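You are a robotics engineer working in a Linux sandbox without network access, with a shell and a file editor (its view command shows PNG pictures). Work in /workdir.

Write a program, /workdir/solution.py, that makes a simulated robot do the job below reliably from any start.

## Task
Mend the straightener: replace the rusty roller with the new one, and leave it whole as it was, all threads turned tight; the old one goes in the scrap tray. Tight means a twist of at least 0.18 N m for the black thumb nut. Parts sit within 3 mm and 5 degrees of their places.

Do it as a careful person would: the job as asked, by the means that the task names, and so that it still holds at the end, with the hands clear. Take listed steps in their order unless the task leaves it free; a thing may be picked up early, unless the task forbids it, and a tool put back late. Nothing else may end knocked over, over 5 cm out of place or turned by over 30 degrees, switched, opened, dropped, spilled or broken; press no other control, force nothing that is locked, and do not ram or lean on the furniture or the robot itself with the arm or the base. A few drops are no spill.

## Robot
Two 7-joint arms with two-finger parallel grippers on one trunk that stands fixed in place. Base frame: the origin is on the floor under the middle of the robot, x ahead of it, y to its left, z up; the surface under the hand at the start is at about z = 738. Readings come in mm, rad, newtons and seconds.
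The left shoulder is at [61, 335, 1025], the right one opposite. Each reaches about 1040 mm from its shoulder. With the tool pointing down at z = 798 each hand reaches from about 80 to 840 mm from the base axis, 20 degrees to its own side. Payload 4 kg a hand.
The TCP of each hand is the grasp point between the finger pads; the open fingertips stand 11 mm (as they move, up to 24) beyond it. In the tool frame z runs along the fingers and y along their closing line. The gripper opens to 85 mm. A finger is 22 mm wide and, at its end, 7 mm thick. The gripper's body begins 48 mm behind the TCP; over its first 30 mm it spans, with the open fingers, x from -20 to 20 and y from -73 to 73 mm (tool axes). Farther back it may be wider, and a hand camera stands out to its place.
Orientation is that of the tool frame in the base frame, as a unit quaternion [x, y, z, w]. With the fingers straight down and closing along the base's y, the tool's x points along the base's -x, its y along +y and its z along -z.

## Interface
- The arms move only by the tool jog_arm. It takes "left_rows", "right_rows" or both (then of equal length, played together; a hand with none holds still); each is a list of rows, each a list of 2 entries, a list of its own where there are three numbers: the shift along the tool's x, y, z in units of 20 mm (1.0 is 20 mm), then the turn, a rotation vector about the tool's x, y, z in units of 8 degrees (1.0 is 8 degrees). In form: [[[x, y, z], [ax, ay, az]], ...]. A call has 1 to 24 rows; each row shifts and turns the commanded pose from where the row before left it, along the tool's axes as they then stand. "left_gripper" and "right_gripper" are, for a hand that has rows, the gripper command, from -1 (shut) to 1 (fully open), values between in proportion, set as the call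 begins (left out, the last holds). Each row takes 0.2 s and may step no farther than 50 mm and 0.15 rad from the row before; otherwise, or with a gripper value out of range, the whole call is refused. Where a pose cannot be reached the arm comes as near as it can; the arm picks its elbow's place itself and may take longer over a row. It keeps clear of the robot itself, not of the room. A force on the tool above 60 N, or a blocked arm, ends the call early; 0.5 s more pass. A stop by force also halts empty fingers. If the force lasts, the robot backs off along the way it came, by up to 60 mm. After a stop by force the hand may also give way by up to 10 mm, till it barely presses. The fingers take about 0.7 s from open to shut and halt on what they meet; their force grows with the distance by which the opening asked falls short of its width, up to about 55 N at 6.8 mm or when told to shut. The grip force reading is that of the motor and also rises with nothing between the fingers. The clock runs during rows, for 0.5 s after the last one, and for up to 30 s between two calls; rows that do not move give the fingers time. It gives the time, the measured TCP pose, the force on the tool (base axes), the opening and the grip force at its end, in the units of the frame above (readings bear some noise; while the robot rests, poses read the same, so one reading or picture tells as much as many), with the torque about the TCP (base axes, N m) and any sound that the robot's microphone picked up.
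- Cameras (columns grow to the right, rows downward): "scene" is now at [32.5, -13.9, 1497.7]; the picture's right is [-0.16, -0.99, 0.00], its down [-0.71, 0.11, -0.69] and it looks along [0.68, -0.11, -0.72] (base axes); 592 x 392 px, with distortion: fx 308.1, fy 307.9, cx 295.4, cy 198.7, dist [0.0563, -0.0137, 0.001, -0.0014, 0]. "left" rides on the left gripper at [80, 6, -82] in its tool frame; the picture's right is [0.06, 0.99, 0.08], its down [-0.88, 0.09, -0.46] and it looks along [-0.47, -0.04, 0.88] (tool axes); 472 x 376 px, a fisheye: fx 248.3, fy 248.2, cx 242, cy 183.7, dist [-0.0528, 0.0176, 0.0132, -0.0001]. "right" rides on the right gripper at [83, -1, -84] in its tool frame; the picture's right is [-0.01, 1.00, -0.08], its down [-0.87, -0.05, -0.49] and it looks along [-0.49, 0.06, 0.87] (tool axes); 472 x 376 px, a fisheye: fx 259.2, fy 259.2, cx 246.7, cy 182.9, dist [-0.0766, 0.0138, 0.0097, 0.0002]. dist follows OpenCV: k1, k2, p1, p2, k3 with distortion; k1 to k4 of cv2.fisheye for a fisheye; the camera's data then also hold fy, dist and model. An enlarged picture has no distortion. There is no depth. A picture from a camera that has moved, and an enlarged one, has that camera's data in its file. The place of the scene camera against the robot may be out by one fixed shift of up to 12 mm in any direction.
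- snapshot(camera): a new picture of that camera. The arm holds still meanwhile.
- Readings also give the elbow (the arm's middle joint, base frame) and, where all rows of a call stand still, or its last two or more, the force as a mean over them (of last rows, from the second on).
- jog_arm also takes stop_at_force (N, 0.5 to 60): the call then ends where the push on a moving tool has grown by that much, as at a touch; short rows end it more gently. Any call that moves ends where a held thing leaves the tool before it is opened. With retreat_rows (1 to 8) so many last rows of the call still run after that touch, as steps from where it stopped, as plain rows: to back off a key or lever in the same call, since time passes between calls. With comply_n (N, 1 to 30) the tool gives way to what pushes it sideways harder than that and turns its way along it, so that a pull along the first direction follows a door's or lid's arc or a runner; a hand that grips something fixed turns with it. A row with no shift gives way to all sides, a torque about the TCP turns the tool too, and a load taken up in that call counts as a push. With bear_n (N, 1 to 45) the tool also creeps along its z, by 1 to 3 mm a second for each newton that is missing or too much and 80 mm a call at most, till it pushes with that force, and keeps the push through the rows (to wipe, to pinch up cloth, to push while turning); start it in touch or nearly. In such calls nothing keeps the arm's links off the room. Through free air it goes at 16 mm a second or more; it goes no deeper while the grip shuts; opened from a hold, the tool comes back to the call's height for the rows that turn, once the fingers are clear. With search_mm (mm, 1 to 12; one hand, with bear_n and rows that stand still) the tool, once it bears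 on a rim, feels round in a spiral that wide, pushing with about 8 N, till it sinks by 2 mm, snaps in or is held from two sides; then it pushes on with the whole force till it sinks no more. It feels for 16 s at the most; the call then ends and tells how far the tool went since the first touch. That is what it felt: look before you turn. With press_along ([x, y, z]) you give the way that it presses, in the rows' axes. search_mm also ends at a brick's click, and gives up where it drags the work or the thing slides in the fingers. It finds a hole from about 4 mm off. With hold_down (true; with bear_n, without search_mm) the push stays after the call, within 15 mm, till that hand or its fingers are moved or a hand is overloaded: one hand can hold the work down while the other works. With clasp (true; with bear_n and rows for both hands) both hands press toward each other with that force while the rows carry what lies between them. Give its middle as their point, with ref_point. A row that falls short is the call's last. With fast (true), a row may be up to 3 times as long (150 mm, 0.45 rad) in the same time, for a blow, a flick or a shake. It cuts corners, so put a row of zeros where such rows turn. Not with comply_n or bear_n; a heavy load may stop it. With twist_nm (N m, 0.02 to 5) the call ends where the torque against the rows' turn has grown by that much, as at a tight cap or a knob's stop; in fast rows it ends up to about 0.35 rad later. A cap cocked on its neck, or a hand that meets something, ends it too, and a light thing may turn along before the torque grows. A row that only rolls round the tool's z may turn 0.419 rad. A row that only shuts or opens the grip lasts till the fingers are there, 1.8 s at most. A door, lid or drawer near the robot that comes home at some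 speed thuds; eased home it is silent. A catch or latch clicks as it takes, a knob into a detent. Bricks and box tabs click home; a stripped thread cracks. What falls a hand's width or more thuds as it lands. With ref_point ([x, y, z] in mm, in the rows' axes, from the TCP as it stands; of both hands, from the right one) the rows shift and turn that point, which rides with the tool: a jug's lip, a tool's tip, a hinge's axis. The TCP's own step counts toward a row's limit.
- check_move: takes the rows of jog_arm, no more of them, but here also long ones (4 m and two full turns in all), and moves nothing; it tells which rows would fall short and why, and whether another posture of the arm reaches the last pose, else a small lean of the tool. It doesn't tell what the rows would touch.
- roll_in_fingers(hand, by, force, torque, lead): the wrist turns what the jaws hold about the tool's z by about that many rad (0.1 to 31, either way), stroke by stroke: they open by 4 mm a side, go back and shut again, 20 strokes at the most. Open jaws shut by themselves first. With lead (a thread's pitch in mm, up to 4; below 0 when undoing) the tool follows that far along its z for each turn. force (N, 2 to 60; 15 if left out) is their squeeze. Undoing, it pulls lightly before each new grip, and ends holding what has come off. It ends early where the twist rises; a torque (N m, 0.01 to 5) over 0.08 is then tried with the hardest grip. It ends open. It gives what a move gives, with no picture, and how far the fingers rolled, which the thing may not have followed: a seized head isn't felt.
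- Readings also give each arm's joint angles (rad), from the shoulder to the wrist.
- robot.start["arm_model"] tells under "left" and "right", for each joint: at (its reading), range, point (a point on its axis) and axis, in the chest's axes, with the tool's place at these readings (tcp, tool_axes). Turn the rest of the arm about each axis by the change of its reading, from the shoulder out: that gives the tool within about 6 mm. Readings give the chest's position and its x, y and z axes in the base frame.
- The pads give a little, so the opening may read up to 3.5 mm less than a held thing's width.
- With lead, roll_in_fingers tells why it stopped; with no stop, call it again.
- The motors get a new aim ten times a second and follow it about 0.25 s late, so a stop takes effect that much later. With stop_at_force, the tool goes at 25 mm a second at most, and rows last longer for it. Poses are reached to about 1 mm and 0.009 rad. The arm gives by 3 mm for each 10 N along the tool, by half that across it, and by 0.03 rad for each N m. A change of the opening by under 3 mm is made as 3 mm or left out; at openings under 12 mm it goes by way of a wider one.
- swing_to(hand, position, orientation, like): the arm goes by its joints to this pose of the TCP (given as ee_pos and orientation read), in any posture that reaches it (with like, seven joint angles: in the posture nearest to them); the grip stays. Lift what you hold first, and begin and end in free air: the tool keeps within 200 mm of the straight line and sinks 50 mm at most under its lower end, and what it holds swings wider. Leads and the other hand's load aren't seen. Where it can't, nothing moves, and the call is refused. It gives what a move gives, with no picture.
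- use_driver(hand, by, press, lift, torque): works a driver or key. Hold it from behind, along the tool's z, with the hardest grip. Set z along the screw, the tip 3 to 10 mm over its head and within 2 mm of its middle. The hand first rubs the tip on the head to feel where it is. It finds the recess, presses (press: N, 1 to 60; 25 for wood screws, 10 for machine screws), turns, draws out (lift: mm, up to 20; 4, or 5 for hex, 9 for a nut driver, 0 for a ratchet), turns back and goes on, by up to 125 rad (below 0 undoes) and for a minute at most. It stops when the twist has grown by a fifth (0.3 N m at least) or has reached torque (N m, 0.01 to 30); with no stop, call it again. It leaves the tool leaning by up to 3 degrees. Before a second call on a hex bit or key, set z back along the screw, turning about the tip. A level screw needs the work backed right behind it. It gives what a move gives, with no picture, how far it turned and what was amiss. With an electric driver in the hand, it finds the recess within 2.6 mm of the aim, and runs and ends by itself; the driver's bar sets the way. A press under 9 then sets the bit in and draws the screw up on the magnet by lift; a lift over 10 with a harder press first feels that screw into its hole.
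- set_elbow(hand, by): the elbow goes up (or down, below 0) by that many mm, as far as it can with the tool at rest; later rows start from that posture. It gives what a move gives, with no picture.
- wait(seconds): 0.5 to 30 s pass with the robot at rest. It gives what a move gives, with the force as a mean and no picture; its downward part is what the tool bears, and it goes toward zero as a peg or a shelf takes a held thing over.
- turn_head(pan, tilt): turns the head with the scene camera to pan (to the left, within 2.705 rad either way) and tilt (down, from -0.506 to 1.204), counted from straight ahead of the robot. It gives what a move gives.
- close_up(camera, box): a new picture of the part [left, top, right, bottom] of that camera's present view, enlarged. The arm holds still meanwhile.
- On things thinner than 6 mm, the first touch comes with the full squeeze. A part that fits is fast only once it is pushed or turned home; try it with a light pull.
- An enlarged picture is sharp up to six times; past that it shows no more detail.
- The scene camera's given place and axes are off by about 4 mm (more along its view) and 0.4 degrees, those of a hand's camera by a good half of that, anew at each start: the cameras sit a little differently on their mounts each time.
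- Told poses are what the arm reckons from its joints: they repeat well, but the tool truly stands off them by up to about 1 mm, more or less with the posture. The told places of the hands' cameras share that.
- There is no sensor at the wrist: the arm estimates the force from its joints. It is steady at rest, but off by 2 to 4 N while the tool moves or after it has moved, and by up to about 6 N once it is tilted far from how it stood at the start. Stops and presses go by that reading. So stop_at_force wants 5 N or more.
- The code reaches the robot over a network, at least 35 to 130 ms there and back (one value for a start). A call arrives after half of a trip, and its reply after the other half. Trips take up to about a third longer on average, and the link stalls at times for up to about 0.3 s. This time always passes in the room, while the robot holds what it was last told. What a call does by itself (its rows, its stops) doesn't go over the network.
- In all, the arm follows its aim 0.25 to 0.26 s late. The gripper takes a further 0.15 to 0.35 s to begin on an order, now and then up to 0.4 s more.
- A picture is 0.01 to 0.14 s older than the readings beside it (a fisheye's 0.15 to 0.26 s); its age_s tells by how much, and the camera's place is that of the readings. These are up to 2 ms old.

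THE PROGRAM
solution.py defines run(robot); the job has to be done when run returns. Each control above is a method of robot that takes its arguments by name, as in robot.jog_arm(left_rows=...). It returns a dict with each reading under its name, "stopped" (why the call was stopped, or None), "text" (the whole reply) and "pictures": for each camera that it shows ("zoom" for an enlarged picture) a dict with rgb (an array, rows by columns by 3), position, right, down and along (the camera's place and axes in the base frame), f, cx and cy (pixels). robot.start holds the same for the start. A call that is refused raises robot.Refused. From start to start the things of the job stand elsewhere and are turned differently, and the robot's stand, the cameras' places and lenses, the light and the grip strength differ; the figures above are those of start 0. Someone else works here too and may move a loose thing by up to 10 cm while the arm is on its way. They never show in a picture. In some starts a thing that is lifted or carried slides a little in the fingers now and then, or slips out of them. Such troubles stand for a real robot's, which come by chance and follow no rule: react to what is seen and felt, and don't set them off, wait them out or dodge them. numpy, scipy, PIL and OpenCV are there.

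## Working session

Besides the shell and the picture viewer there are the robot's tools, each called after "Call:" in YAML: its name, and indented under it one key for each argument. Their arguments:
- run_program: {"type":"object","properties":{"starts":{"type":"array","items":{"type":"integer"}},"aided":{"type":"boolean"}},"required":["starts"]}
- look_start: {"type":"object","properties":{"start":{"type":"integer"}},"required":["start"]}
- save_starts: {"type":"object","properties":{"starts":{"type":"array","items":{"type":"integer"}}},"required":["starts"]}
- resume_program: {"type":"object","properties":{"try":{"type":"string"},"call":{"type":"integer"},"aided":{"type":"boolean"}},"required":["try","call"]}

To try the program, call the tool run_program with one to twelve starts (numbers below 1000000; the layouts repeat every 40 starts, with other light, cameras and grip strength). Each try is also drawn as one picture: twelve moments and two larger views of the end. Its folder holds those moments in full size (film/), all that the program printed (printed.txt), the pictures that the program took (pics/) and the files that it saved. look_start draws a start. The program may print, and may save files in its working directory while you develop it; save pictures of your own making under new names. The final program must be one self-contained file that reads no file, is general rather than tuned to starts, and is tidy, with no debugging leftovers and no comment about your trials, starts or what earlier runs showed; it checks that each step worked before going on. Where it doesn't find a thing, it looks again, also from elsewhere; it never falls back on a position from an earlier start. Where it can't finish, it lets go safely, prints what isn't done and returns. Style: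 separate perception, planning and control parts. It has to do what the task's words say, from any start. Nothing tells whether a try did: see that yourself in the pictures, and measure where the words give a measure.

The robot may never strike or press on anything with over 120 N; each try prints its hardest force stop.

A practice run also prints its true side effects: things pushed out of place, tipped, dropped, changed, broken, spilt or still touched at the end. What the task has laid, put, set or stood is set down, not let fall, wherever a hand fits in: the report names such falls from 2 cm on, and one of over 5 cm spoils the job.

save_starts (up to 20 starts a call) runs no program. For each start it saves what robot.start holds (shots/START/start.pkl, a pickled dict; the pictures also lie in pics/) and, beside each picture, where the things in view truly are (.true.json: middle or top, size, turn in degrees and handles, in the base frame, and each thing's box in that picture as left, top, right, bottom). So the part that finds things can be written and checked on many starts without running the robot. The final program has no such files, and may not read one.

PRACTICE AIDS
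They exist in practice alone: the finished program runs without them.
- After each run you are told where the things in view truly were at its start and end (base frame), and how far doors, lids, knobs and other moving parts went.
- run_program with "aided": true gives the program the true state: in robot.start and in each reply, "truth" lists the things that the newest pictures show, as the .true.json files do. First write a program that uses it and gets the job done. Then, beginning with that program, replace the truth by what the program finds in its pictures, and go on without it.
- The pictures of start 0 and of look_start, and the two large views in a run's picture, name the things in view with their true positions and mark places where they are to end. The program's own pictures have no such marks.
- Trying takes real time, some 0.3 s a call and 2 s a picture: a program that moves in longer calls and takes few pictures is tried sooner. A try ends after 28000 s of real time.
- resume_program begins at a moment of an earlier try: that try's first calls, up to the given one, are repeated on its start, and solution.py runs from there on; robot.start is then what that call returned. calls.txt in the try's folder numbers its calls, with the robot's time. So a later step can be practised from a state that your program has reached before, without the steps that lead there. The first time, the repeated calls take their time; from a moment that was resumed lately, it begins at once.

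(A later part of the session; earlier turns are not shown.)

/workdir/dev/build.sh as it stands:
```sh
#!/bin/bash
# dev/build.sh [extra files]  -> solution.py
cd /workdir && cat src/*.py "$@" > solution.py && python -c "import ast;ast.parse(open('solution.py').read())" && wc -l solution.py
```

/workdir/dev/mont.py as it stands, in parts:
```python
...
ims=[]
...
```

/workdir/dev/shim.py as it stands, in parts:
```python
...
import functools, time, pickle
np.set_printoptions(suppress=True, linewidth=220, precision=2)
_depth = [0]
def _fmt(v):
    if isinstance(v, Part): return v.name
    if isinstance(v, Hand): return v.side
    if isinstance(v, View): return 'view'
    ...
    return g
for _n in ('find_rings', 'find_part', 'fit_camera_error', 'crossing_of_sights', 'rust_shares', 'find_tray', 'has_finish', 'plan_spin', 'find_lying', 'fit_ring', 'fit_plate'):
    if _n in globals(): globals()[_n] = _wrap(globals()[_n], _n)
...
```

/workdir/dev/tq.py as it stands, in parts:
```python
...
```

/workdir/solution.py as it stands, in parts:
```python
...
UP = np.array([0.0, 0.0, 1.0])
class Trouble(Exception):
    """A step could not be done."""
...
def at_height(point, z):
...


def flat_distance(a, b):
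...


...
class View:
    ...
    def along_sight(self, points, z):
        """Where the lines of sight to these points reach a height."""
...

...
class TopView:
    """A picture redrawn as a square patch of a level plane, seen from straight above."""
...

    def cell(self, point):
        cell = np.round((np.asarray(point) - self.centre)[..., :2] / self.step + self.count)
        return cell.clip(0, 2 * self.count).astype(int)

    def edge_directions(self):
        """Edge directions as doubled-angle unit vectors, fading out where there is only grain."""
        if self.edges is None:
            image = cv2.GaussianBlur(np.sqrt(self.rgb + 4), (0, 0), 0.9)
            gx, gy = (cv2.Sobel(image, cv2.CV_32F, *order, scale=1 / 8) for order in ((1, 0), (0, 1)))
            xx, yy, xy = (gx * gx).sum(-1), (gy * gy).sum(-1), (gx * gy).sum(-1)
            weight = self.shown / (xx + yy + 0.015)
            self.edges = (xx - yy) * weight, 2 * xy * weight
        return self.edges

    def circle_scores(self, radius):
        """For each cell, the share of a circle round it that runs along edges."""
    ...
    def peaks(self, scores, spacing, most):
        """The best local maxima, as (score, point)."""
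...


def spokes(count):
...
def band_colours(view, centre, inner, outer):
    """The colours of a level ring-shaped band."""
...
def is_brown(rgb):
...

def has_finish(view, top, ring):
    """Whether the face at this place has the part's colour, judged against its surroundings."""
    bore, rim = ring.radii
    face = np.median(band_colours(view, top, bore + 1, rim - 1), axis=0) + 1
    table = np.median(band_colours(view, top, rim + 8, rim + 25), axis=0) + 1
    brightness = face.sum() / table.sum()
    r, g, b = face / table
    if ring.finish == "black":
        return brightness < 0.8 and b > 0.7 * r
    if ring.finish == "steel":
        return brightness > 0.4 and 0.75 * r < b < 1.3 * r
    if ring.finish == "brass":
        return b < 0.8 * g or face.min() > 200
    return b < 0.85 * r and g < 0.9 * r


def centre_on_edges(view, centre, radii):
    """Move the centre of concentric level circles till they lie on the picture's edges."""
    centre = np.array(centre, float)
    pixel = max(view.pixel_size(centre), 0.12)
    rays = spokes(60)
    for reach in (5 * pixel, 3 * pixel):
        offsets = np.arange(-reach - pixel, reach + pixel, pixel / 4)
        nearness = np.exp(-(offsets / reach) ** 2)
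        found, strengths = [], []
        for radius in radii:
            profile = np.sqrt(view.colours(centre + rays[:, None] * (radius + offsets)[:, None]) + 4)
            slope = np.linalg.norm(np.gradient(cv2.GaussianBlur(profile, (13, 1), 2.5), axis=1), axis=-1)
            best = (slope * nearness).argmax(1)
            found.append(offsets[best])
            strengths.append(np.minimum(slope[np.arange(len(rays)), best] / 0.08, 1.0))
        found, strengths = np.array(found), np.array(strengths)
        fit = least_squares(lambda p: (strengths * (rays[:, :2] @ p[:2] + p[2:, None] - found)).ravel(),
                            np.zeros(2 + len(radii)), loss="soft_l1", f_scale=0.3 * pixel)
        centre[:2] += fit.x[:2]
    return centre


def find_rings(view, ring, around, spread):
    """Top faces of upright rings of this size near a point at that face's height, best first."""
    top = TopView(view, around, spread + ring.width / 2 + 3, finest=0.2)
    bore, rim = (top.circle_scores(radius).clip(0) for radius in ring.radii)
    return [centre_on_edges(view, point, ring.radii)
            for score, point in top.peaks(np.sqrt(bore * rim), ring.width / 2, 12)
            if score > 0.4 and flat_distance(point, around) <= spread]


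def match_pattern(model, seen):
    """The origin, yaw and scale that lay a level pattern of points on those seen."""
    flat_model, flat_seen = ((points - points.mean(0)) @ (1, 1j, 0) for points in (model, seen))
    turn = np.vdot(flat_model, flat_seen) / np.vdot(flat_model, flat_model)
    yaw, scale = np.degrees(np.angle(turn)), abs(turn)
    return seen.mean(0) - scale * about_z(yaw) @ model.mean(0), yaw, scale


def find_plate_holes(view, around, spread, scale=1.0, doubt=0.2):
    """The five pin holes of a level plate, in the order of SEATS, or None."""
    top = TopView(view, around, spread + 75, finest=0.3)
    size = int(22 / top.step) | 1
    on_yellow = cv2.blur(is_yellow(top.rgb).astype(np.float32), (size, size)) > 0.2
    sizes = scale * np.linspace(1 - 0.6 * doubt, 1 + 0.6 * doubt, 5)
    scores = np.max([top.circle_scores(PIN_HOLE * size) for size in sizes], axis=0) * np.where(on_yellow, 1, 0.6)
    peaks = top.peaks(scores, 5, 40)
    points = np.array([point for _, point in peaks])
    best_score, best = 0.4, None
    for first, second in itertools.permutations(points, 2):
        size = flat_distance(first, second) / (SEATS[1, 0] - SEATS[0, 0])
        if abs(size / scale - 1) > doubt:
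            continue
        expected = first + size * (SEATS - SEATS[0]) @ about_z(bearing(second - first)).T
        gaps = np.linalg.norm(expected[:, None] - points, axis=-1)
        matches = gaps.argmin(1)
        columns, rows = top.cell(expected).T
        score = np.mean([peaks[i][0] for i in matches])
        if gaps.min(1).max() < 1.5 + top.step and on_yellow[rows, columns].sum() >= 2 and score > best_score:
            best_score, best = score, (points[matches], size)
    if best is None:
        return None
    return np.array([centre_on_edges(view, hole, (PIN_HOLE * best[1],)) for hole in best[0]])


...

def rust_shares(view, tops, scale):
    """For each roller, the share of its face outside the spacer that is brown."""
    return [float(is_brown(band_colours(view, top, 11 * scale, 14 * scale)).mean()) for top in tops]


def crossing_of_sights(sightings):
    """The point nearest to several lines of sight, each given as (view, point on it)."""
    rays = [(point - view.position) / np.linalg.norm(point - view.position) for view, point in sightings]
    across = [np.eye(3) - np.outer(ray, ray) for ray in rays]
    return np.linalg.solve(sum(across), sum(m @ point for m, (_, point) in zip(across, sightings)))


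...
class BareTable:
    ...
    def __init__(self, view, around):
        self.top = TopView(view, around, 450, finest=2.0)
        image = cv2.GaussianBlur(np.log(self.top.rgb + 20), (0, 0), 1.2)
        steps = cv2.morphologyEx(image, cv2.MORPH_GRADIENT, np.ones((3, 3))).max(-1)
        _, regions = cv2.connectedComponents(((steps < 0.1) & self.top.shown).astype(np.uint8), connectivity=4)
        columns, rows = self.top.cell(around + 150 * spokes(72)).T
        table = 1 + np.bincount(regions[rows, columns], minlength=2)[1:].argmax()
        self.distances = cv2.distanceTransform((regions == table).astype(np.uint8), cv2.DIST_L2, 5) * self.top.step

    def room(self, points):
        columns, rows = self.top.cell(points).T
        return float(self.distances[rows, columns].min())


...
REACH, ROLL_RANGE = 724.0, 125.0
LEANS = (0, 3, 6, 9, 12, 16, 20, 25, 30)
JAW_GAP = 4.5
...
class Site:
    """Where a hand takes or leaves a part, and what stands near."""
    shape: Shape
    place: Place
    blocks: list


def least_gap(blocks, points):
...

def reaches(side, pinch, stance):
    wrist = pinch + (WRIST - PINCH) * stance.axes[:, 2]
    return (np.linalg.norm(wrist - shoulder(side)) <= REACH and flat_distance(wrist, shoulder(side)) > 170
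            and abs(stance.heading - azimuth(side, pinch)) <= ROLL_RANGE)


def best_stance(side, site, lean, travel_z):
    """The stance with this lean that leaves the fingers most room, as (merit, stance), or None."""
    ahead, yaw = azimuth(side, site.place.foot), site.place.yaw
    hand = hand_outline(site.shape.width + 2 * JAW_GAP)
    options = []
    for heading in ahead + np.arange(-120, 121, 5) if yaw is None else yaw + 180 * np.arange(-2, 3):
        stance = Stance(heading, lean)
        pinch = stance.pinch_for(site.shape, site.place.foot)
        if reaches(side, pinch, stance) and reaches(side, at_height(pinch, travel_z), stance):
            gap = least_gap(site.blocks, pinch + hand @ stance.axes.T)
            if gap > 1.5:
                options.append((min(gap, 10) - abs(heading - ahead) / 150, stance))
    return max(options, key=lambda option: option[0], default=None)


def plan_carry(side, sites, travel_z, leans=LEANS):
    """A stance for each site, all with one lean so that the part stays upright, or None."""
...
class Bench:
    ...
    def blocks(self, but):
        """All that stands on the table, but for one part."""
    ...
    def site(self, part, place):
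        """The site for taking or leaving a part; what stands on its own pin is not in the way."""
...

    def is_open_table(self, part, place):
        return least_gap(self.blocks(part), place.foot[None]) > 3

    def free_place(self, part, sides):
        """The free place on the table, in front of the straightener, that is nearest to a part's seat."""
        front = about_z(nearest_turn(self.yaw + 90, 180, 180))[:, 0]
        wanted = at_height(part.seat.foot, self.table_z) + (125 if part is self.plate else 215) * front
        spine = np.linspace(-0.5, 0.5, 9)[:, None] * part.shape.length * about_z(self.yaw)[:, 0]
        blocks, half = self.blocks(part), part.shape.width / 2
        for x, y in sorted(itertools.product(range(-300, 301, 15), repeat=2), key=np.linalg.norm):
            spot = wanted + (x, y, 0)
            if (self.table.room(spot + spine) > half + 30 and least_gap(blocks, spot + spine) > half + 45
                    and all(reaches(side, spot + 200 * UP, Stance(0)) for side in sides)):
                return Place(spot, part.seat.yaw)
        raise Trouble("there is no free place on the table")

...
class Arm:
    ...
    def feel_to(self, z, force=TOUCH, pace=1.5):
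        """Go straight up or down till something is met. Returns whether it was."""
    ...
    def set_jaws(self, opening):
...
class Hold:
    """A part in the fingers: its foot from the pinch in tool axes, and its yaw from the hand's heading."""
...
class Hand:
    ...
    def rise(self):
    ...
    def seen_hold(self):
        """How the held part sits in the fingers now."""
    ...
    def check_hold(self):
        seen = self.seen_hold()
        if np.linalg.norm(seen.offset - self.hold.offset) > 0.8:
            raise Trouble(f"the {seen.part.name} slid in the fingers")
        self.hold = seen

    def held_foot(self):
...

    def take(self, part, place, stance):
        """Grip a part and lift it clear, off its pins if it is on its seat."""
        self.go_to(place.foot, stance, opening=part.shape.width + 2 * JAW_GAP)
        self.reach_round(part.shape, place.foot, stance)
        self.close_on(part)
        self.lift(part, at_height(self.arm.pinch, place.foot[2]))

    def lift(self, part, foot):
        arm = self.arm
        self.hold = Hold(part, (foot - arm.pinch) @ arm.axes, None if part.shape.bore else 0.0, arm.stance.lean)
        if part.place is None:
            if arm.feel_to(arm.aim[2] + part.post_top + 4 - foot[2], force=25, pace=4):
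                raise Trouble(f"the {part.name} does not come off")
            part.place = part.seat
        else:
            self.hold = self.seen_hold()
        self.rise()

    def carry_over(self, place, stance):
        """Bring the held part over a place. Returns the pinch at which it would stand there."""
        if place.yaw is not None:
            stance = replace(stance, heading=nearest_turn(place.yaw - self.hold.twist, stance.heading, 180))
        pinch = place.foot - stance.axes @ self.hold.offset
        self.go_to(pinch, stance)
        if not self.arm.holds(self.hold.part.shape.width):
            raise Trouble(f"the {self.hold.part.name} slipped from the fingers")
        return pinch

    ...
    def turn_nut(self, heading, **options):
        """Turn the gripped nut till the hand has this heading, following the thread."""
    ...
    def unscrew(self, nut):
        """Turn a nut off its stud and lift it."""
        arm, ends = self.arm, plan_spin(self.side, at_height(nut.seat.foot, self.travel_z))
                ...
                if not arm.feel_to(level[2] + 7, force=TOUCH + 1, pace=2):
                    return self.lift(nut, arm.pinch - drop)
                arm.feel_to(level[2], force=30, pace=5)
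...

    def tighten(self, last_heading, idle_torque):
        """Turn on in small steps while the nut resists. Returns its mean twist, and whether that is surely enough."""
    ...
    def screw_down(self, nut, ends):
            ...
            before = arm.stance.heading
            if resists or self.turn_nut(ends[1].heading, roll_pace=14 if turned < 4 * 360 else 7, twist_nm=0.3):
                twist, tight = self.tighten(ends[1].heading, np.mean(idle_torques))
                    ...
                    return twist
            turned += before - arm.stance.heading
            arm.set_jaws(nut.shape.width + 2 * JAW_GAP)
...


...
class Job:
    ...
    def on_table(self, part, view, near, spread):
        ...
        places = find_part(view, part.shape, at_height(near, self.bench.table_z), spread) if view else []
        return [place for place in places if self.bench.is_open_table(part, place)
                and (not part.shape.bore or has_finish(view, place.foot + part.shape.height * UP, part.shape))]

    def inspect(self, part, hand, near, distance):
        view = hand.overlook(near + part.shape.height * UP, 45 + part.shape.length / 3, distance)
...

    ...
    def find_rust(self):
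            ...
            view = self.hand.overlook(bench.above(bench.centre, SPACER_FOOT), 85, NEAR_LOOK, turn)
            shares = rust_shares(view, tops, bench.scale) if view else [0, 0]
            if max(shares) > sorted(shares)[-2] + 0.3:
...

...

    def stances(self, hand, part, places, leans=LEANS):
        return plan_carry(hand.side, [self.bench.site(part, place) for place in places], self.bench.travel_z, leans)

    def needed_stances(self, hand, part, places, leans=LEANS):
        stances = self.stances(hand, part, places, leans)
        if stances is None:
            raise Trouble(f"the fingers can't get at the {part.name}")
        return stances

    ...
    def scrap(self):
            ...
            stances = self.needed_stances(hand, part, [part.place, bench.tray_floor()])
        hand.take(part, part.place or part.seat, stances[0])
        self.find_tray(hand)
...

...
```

```bash
cd /workdir && grep -B22 -A14 "^While trying to put the top" runs/016_start2/printed.txt | grep -E "mv|jaws|pic|While|inspect  -" | cut -c1-190; echo; grep -B18 -A32 "^While trying to put the spacer" runs/016_start4/printed.txt | grep -E "mv|jaws|pic|While|inspect  -" | cut -c1-190; echo;  grep -B22 -A3 "^While trying to put the rusty" runs/016_start3/printed.txt | grep -E "mv|jaws|pic|While|inspect  -|find_rings" | cut -c1-190; echo; awk '/put the top plate on/,/is_seated/' runs/016_start0/printed.txt | grep -E "mv|TRUTH" | cut -c1-170 | tail -24
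```

```text
     #291 533s mv [ 528.3 -154.   844.7] S(21,0) e [-0.4  0.2  0.3] [-0.2 -0.  -0. ] F [-0.6  0.3  0.4] Tz -0.02 w 26.2 
     #293 pic right [137, 21, 356, 240] 
   = inspect  -> P([ 562.13 -141.7   731.74],-81.65) (0.1s)
   #294 537s mv [ 562.1 -141.7  844.7] S(98,0) e [-0.1 -0.9  0.4] [ 0.1 -0.2 -0.2] F [-1.4  0.8 -0.5] Tz -0.02 w 50.6 
    #295 538s mv [ 562.1 -141.7  769.7] S(98,0) e [ 0.1 -0.8  0.5] [ 0.3 -0.2  0.1] F [-1.2  0.3 -0.4] Tz 0.14 w 50.6 
    #296 540s mv [ 562.1 -141.7  739.7] S(98,0) e [ 0.1 -0.2 -0.1] [ 0.1 -0.2  0.1] F [0.2 0.6 1.1] Tz 0.16 w 50.6 
   #297 542s jaws 0 w 41.6 77.5 F [-1.2  0.   1.3] Tz 0.16 0.12 
     #299 pic right [115, 84, 372, 340] TRUTH ('yellow top plate', (563.0, -142.0, 737.0), -81.0, 0)
    #300 544s mv [ 562.1 -141.7  844.7] S(98,0) e [-0.   0.2 -1.2] [ 0.  0. -0.] F [-0.6  1.1  0. ] Tz 0.01 w 0.3 3 (right hand): the held thing left the tool; the commanded 
While trying to put the top plate on: stopped in row 3 (right hand): the held thing left the tool; the commanded pose is now the measured one
   #301 546s jaws 51 w 50.6 0.1 F [0.2 0.5 0.2] Tz 0.01 0.07 
     #302 549s mv [ 528.3 -154.2  844.7] S(21,0) e [ 0.6 -0.2  0.1] [ 0.3  0.1 -0.2] F [-0.7  0.7  0.1] Tz -0.08 w 50.6 
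     #304 pic right [138, 21, 357, 240] TRUTH ('yellow top plate', (565.0, -141.0, 737.0), -82.0, 0)
   = inspect  -> P([ 564.33 -140.18  731.74],-82.32) (0.1s)

     #268 529s mv [478.8 -73.4 846.3] S(31,0) e [-1.   0.1  1.1] [0.3 0.3 0.2] F [ 1.9  0.3 -0.2] Tz 0.01 w 37.2 
     #270 pic right [178, 68, 289, 179] TRUTH ('brass spacer', (511.0, -54.0, 739.0), -146.0, 0)
   = inspect  -> P([510.68 -54.48 734.2 ],None) (0.1s)
   #271 532s mv [510.7 -54.5 846.3] S(31,9) e [-0.   0.3  0.9] [ 0.  -0.2  0. ] F [ 0.2  0.  -1.2] Tz -0.13 w 26.0 
    #272 533s mv [510.7 -54.5 773.8] S(31,9) e [-0.1  0.6  0.3] [ 0.  -0.3  0. ] F [ 0.3 -0.4  0.3] Tz 0.01 w 26.0 
    #273 535s mv [510.7 -54.5 743.8] S(31,9) e [-0.2  0.6  0.2] [ 0.  -0.2  0. ] F [ 1.5 -0.4 -0.7] Tz 0.03 w 26.0 
   #274 536s jaws 0 w 0.0 42.6 F [ 1.5 -0.4 -0.6] Tz 0.03 0.02 
While trying to put the spacer on: the spacer is not in the fingers
  #275 537s jaws 9 w 10.1 0.1 F [ 1.4 -0.4 -0.5] Tz 0.02 0.01 
  #276 538s mv [510.7 -54.5 846.3] S(31,9) e [-0.4  0.2  0.4] [-0.  0.  0.] F [ 0.   0.3 -1.5] Tz -0.09 w 10.1 
     #277 540s mv [479.9 -73.3 846.3] S(31,0) e [-0.6  0.   0.1] [0.  0.  0.1] F [ 1.2  0.4 -0.6] Tz -0.14 w 10.1 
     #279 pic right [177, 68, 288, 179] 
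    #280 543s mv [ 521.4  -47.9 1052.4] S(31,0) e [-0.3 -0.1  0.6] [-0.1 -0.   0.1] F [-0.3  0.4 -0.9] Tz -0.16 w 10.1 
    #282 pic right [138, 26, 333, 220] TRUTH ('brass spacer', (448.0, 3.0, 739.0), -155.0, 0)
     #283 545s mv [ 458.1   11.2 1062.2] S(41,0) e [-0.2 -0.2  0.5] [0.  0.3 0.2] F [ 1.2 -0.1 -0.4] Tz -0.09 w 10.1 
     #285 pic right [196, 90, 275, 169] 
     #286 549s mv [ 275. -360. 1045.] S(0,0) e [-0.1 -0.2 -1. ] [ 0.1 -0.1 -0.1] F [ 1.1  0.5 -1.5] Tz -0.03 w 10.1 
   #287 pic scene [316, 143, 415, 242] 

     #204 415s mv [ 291.5 -139.   852.2] S(-64,0) e [-2.6 -0.6 -0.3] [ 0.1 -0.3  0.2] F [-0.3 -0.4 -0.3] Tz -0.01 w 85.1 
     #206 pic left [187, 94, 292, 200] TRUTH ('rusty roller', (308.0, -171.0, 739.0), -57.0, 0)
     = find_rings view rust [307.23, -170.79, 747.14] 30 -> [[307.2, -170.72, 747.14]] (0.1s)
   = inspect  -> P([ 307.2  -170.72  731.59],None) (0.1s)
   #207 418s mv [ 307.2 -170.7  852.2] S(-64,0) e [-1.4  0.6  0.3] [-0.1  0.1  0. ] F [ 1.8 -1.  -0.3] Tz -0.08 w 40.3 
    #208 419s mv [ 307.2 -170.7  771.1] S(-64,0) e [-0.9 -0.1  0.1] [-0.1  0.1  0.1] F [0.3 0.1 1.1] Tz 0.02 w 40.3 
    #209 421s mv [ 307.2 -170.7  741.1] S(-64,0) e [-0.8 -0.1  0.1] [-0.1 -0.1  0.1] F [1.  0.7 0.1] Tz 0.04 w 40.3 
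   #210 423s jaws 0 w 30.4 59.6 F [1.2 0.8 0.4] Tz 0.04 0.02 
     #212 pic left [182, 220, 277, 315] TRUTH ('rusty roller', (307.0, -171.0, 739.0), -56.0, 0)
      = find_rings view rust [306.5, -170.7, 747.14] 7 -> [] (0.0s)
While trying to put the rusty roller in the scrap tray: the rusty roller does not sit right in the fingers
  #213 429s mv [ 307.2 -170.7  857.2] S(-64,0) e [-0.8  0.5 -0.4] [-0.1 -0.1  0.1] F [ 2.5  0.7 -0.9] Tz -0.04 w 30.4 

    #256 455s mv [ 570.  -142.5  850.3] S(78,0) e [-0.  -1.1  0.2] [ 0.2 -0.3  0. ] F [ 0.2 -0.1 -1.9] Tz -0.01 w 41.8 
     #257 456s mv [ 691.8 -168.1  850.3] S(78,0) e [ 0.1  0.5 -0.4] [ 0.2 -0.1 -0.1] F [-1.7 -0.2 -2.3] Tz -0.06 w 41.8 
      #259 pic right [98, 56, 371, 329] TRUTH ('yellow top plate', (692.0, -168.0, 848.0), -102.0, 0)
    #260 459s mv [ 691.3 -168.2  823.8] S(78,0) e [0.4 0.5 0.1] [-0.  -0.2 -0. ] F [ 0.4 -0.4 -2.6] Tz 0.02 w 41.8 
    #261 461s mv [ 691.3 -168.2  813.8] S(78,0) e [0.3 1.1 5.1] [ 0.  0. -0.] F [ 0.8 -0.4  0.6] Tz -0.01 w 41.8 7 (right hand): the force on the tool changed by as much 
    #262 462s mv [ 691.3 -168.1  823.8] S(78,0) e [ 0.3  0.6 -0.6] [-0.  -0.2 -0. ] F [-0.2 -0.5 -1.6] Tz -0.07 w 41.8 
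      #264 pic right [98, 57, 372, 331] TRUTH ('yellow top plate', (692.0, -168.0, 820.0), -102.0, 0)
    #265 464s mv [ 692.9 -168.2  823.8] S(78,0) e [-0.3  0.6 -0.4] [-0.  -0.2 -0. ] F [ 0.3  0.  -1. ] Tz 0.01 w 41.8 
    #266 466s mv [ 692.9 -168.2  813.8] S(78,0) e [0.3 0.5 5.1] [-0.  -0.2 -0. ] F [-0.4  0.   1.5] Tz 0.02 w 41.8 7 (right hand): the force on the tool changed by as muc
    #267 467s mv [ 692.8 -168.1  823.8] S(78,0) e [-0.   0.5 -0.2] [-0.  -0.2 -0. ] F [-0.4  0.4 -0.5] Tz -0.06 w 41.8 
      #269 pic right [98, 56, 371, 330] TRUTH ('yellow top plate', (693.0, -168.0, 821.0), -102.0, 0)
    #270 469s mv [ 692.1 -166.8  823.8] S(78,0) e [-0.1  0.4  0.4] [-0.  -0.2 -0. ] F [-0.2 -0.2 -0.8] Tz -0.05 w 41.8 
    #271 471s mv [ 692.1 -166.8  813.8] S(78,0) e [0.3 0.2 5.2] [-0.  -0.2 -0. ] F [-0.4 -0.7 -1.1] Tz -0.01 w 41.8 7 (right hand): the force on the tool changed by as mu
    #272 472s mv [ 692.1 -166.8  823.8] S(78,0) e [ 0.1  0.2 -0. ] [-0.  -0.2 -0. ] F [-0.2 -0.5 -2.1] Tz -0.05 w 41.8 
      #274 pic right [98, 56, 373, 331] TRUTH ('yellow top plate', (692.0, -167.0, 821.0), -102.0, 0)
    #275 474s mv [ 690.5 -166.8  823.8] S(78,0) e [0.  0.4 0.5] [-0.  -0.2 -0. ] F [-0.7 -0.7 -1.3] Tz 0.02 w 41.8 
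    #276 476s mv [ 690.5 -166.8  813.8] S(78,0) e [0.6 0.4 5.1] [-0.  -0.2 -0. ] F [ 0.2 -0.7  0.7] Tz -0.04 w 41.8 7 (right hand): the force on the tool changed by as mu
    #277 477s mv [ 690.5 -166.8  823.8] S(78,0) e [-0.2  0.5 -0.3] [-0.  -0.2 -0. ] F [-0.7 -0.6 -2.8] Tz -0.08 w 41.8 
      #279 pic right [98, 56, 372, 330] TRUTH ('yellow top plate', (690.0, -167.0, 820.0), -102.0, 0)
    #280 479s mv [ 689.7 -168.2  823.8] S(78,0) e [-0.2 -0.2 -0.1] [ 0.1  0.4 -0.1] F [-0.5 -0.2 -2.4] Tz -0.01 w 41.8 
    #281 481s mv [ 689.7 -168.2  813.8] S(78,0) e [ 0.7 -1.4 -1.1] [-0.   0.4  0.1] F [ 3.8 -0.7 -0.9] Tz -0.13 w 41.8 
   #282 482s mv [ 689.7 -168.2  804.4] S(78,0) e [ 0.8 -0.8  0.2] [-0.1  0.3  0.1] F [ 2.1 -1.4  0.4] Tz -0.01 w 41.8 
   #283 484s mv [ 689.7 -168.2  797.4] S(78,0) e [ 0.9 -0.7  3.5] [-0.1  0.1  0.1] F [ 2.1 -0.5  3.8] Tz -0.07 w 41.8 
   #285 487s mv [ 689.7 -168.2  850.3] S(78,0) e [-0.2 -0.6  0.3] [-0.1  0.1  0.1] F [-1.   0.2 -0.5] Tz 0.13 w 51.1 
```

```bash
cd /workdir && cat > dev/pic.py <<'E'
# pic.py RUN n...  -> file names of the pictures taken by shim calls #n
import re,sys,glob
def files(run):
    ns=[int(m[1]) for l in open(run+'/printed.txt') if (m:=re.search(r'#(\d+) pic',l))]
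    fs=sorted((f for f in glob.glob(run+'/pics/*.png') if '/000_' not in f),key=lambda f:int(f.split('/')[-1].split('_')[0]))
    return dict(zip(ns,fs))
if __name__=='__main__':
    d=files(sys.argv[1]); print(*[d[int(n)] for n in sys.argv[2:]])
E
awk '/While trying to put the spacer/,/> take /' runs/016_start4/printed.txt | grep -E "pic|find_rings|has_fin" | cut -c1-200
python dev/mont.py m1 4 330 $(python dev/pic.py runs/016_start4 282 285 287) $(python dev/pic.py runs/016_start3 212)
```

```text
     #279 pic right [177, 68, 288, 179] 
     = find_rings view brass [510.68, -54.48, 743.95] 30 -> [] (0.1s)
    #282 pic right [138, 26, 333, 220] TRUTH ('brass spacer', (448.0, 3.0, 739.0), -155.0, 0)
    = find_rings view brass [510.68, -54.48, 743.95] 170.00 -> [[448.52, 3.02, 743.95]] (0.1s)
   = has_finish view [448.52, 3.02, 743.95] brass -> True (0.0s)
     #285 pic right [196, 90, 275, 169] 
     = find_rings view brass [448.52, 3.02, 743.95] 30 -> [[448.03, 2.85, 743.95]] (0.1s)
    = has_finish view [448.03, 2.85, 743.95] brass -> False (0.0s)
   #287 pic scene [316, 143, 415, 242] 
    = find_rings view brass [714.52, -264.83, 743.95] 170.00 -> [[691.41, -197.29, 743.95],[745.78, -208.25, 743.95],[763.82, -129.03, 743.95],[593.54, -183.33, 743.95],[561.12, -205.1, 743.95],[584.8
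   = has_finish view [745.78, -208.25, 743.95] brass -> False (0.0s)
   = has_finish view [763.82, -129.03, 743.95] brass -> True (0.0s)
   = has_finish view [593.54, -183.33, 743.95] brass -> False (0.0s)
   = has_finish view [584.81, -236.01, 743.95] brass -> False (0.0s)
   = has_finish view [783.13, -159.19, 743.95] brass -> True (0.0s)
     #290 pic right [195, 90, 274, 169] 
     = find_rings view brass [763.82, -129.03, 743.95] 30 -> [] (0.0s)
     #293 pic right [197, 91, 276, 170] 
     = find_rings view brass [783.13, -159.19, 743.95] 30 -> [] (0.0s)
   #294 pic scene [317, 183, 422, 287] 
    = find_rings view brass [514.52, -244.83, 743.95] 170.00 -> [[602.49, -130.68, 743.95],[570.24, -152.44, 743.95],[584.85, -236.03, 743.95],[593.68, -183.27, 743.95],[561.43, -205.07, 743.95],[509.
   = has_finish view [602.49, -130.68, 743.95] brass -> False (0.0s)
   = has_finish view [584.85, -236.03, 743.95] brass -> False (0.0s)
   = has_finish view [593.68, -183.27, 743.95] brass -> False (0.0s)
   = has_finish view [509.23, -142.53, 743.95] brass -> False (0.0s)
   #295 pic scene [236, 143, 335, 241] TRUTH ('rusty roller', (725.0, 163.0, 745.0), -106.0, 0)
    = find_rings view brass [714.52, 75.17, 743.95] 170.00 -> [[780.76, 5.22, 743.95],[773.49, -71.86, 743.95],[703.43, 144.16, 743.95],[752.02, 167.23, 743.95],[726.18, 13.29, 743.95],[720.12, -48.39
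   = has_finish view [780.76, 5.22, 743.95] brass -> False (0.0s)
   = has_finish view [773.49, -71.86, 743.95] brass -> True (0.0s)
   = has_finish view [703.43, 144.16, 743.95] brass -> False (0.0s)
   = has_finish view [752.02, 167.23, 743.95] brass -> True (0.0s)
   = has_finish view [703.56, 186.66, 743.95] brass -> False (0.0s)
   = has_finish view [701.88, 173.72, 743.95] brass -> False (0.0s)
     #298 pic right [196, 91, 275, 170] 
     = find_rings view brass [773.49, -71.86, 743.95] 30 -> [] (0.0s)
     #301 pic right [197, 91, 275, 170] 
     = find_rings view brass [752.02, 167.23, 743.95] 30 -> [] (0.0s)
   #302 pic scene [236, 183, 339, 285] 
    = find_rings view brass [514.52, 55.17, 743.95] 170.00 -> [[462.34, 1.52, 743.95],[536.92, 21.68, 743.95]] (0.1s)
   = has_finish view [462.34, 1.52, 743.95] brass -> True (0.0s)
   = has_finish view [536.92, 21.68, 743.95] brass -> False (0.0s)
     #305 pic right [197, 90, 275, 168] 
     = find_rings view brass [462.34, 1.52, 743.95] 30 -> [[448.12, 2.63, 743.95]] (0.1s)
    = has_finish view [448.12, 2.63, 743.95] brass -> True (0.0s)
     #308 pic right [178, 69, 288, 179] 
     = find_rings view brass [448.12, 2.63, 743.95] 30 -> [[447.4, 1.99, 743.95]] (0.1s)
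    = has_finish view [447.4, 1.99, 743.95] brass -> True (0.0s)
```

View /workdir/pics/m1.png

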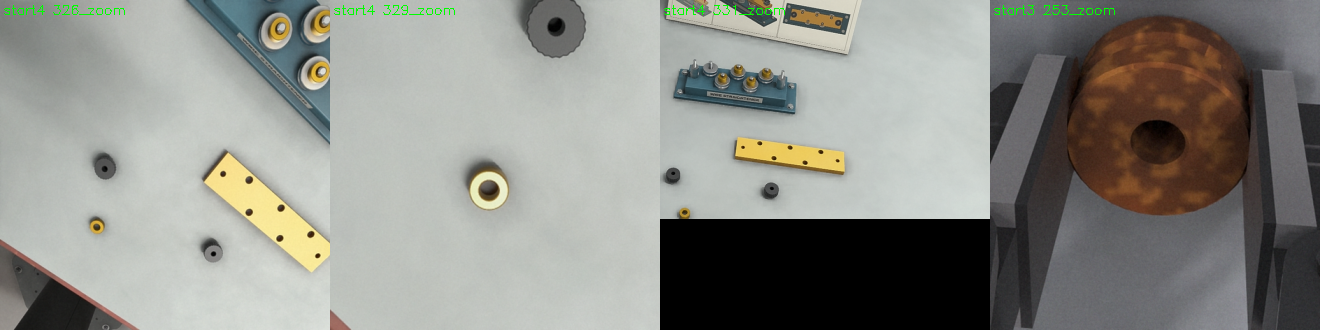

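```bash
cd /workdir && cat > dev/ed.py <<'E'
class Ed:
    def __init__(s,n):
        import glob; s.f=glob.glob(f'/workdir/src/{n}_*.py')[0] if len(n)==1 else n; s.t=open(s.f).read()
    def rep(s,a,b,count=1):
        assert s.t.count(a)>=1 and (count==0 or s.t.count(a)==count),(s.t.count(a),a); s.t=s.t.replace(a,b); return s.w()
    def cut(s,a,b,new=''):
        i=s.t.index(a); j=s.t.index(b,i) if b else len(s.t); s.t=s.t[:i]+new+s.t[j:]; return s.w()
    def w(s): open(s.f,'w').write(s.t); return s
E
PYTHONPATH=dev python - <<'E'
from ed import Ed
b=Ed('b')
b.cut('def has_finish','def centre_on_edges')
b.cut('def find_rings','def match_pattern','''def find_rings(view, ring, around, spread):
    """Top faces of upright rings of about this size near a point at that face's height, best first."""
    top = TopView(view, around, spread + ring.width / 2 + 3, finest=0.25)
    sizes = np.outer((0.97, 1.0, 1.03), ring.radii)
    scores = np.sqrt([top.circle_scores(bore).clip(0) * top.circle_scores(rim).clip(0) for bore, rim in sizes])
    return [centre_on_edges(view, point, sizes[top.value(scores.argmax(0), point)])
            for score, point in top.peaks(scores.max(0), ring.width / 2, 12)
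            if score > 0.42 and flat_distance(point, around) <= spread]


''')
b.cut('    def cell(self','    def edge_dir','''    def value(self, image, points):
        """What an image of this patch holds at these points."""
        cells = np.round((np.asarray(points) - self.centre)[..., :2] / self.step + self.count)
        columns, rows = cells.clip(0, 2 * self.count).astype(int).T
        return image[rows, columns]

''')
b.rep('''        columns, rows = top.cell(expected).T
''','').rep('on_yellow[rows, columns].sum()','top.value(on_yellow, expected).sum()')
b.rep('''        columns, rows = self.top.cell(around + 150 * spokes(72)).T
        table = 1 + np.bincount(regions[rows, columns], minlength=2)[1:].argmax()
''','''        table = 1 + np.bincount(self.top.value(regions, around + 150 * spokes(72)), minlength=2)[1:].argmax()
''').rep('''        columns, rows = self.top.cell(points).T
        return float(self.distances[rows, columns].min())''','''        return float(self.top.value(self.distances, points).min())''')
b.cut('def rust_shares','def crossing','''def rust_share(view, top, scale):
    """The share of a roller's face, outside of where a spacer would lie, that is brown."""
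    return float(is_brown(band_colours(view, top, 11 * scale, 14 * scale)).mean())


''')
c=Ed('c')
c.cut('    def is_open_table','    def free_place','''    def is_in_plain_sight(self, part, place, view):
        """Whether no other known thing stands at this place or hides it from the view."""
        top = place.foot + part.shape.height * UP
        sight = view.along_sight(top, np.arange(top[2], self.travel_z, 4.0)[:, None])
        return least_gap(self.blocks(part), np.vstack([place.foot, sight])) > 1

''')
c.rep('''    blocks: list
''','''    blocks: list
    doubt: float = 0.0
''').rep('takes or leaves a part, and what stands near."""','takes or leaves a part, what stands near, and how much farther off the place may prove to be."""')
c.rep("def reaches(side, pinch, stance):","def reaches(side, pinch, stance, spare=0.0):").rep("<= REACH and","<= REACH - spare and")
c.rep("if reaches(side, pinch, stance) and reaches(side, at_height(pinch, travel_z), stance):","if reaches(side, pinch, stance) and reaches(side, at_height(pinch, travel_z), stance, site.doubt):")
d=Ed('d')
d.cut('    def lift(','    def carry_over','''    def lift(self, part, foot, measure):
        arm = self.arm
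        self.hold = Hold(part, (foot - arm.pinch) @ arm.axes, 0.0, arm.stance.lean)
        if measure:
            self.hold = self.seen_hold()
        if part.place is None:
            if measure:
                part.seat = replace(part.seat, foot=at_height(self.held_foot(), foot[2]))
            if arm.feel_to(arm.aim[2] + part.post_top + 4 - foot[2], force=25, pace=4):
                raise Trouble(f"the {part.name} does not come off")
            part.place = part.seat
        self.rise()

''')
d.rep("def take(self, part, place, stance):","def take(self, part, place, stance, measure=True):").rep("place.foot[2]))\n\n    def lift","place.foot[2]), measure)\n\n    def lift").rep("arm.pinch - drop)","arm.pinch - drop, measure=False)").rep("offset) > 0.8:","offset) > 1.3:")
d.cut("            if resists or self.turn_nut","            turned += before",'''            if resists:
                twist, tight = self.tighten(ends[1].heading, np.mean(idle_torques))
                if tight:
                    arm.set_jaws(nut.shape.width + 2 * JAW_GAP)
                    return twist
                resists = twist > 0.1
            else:
                resists = self.turn_nut(ends[1].heading, roll_pace=14 if turned < 4 * 360 else 7, twist_nm=0.3)
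''')
e=Ed('e')
e.cut("        return [place for place in places if self.bench.is_open","    def inspect",'''        places = [place for place in places if self.bench.is_in_plain_sight(part, place, view)]
        if part in (self.new, self.rusty):
            places = [place for place in places if (part is self.rusty)
                      == (rust_share(view, place.foot + part.shape.height * UP, self.bench.scale) > 0.3)]
        return places[:3]

''')
e.rep("shares = rust_shares(view, tops, bench.scale) if view else [0, 0]","shares = [rust_share(view, top, bench.scale) if view else 0 for top in tops]")
e.cut("    def stances(","    def needed_st",'''    def stances(self, hand, part, places, leans=LEANS):
        sites = [self.bench.site(part, place) for place in places]
        if part is self.rusty and len(sites) == 2:
            sites[1] = replace(sites[1], doubt=20)
        return plan_carry(hand.side, sites, self.bench.travel_z, leans)

''')
e.rep("part.place or part.seat, stances[0])","part.place or part.seat, stances[0], measure=False)")
s=Ed('dev/shim.py')
s.t=s.t.replace("print(","_log(").replace("'rust_shares'","'rust_share'").replace("_depth = [0]","""_depth = [0]
_file = open('log.txt', 'w'); _print = print
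def _log(*a): _print(*a, file=_file, flush=True)
def print(*a): _print(*a); _log(*a)""").replace("np.set__log","np.set_print"); s.w()
for f in ('dev/pic.py','dev/tq.py'): Ed(f).rep('printed.txt','log.txt')
E
grep -n "printoptions" dev/shim.py; dev/build.sh dev/shim.py; (cd /tmp && python /workdir/solution.py)
```

```text
5:np.set_printoptions(suppress=True, linewidth=220, precision=2)
1314 solution.py
```

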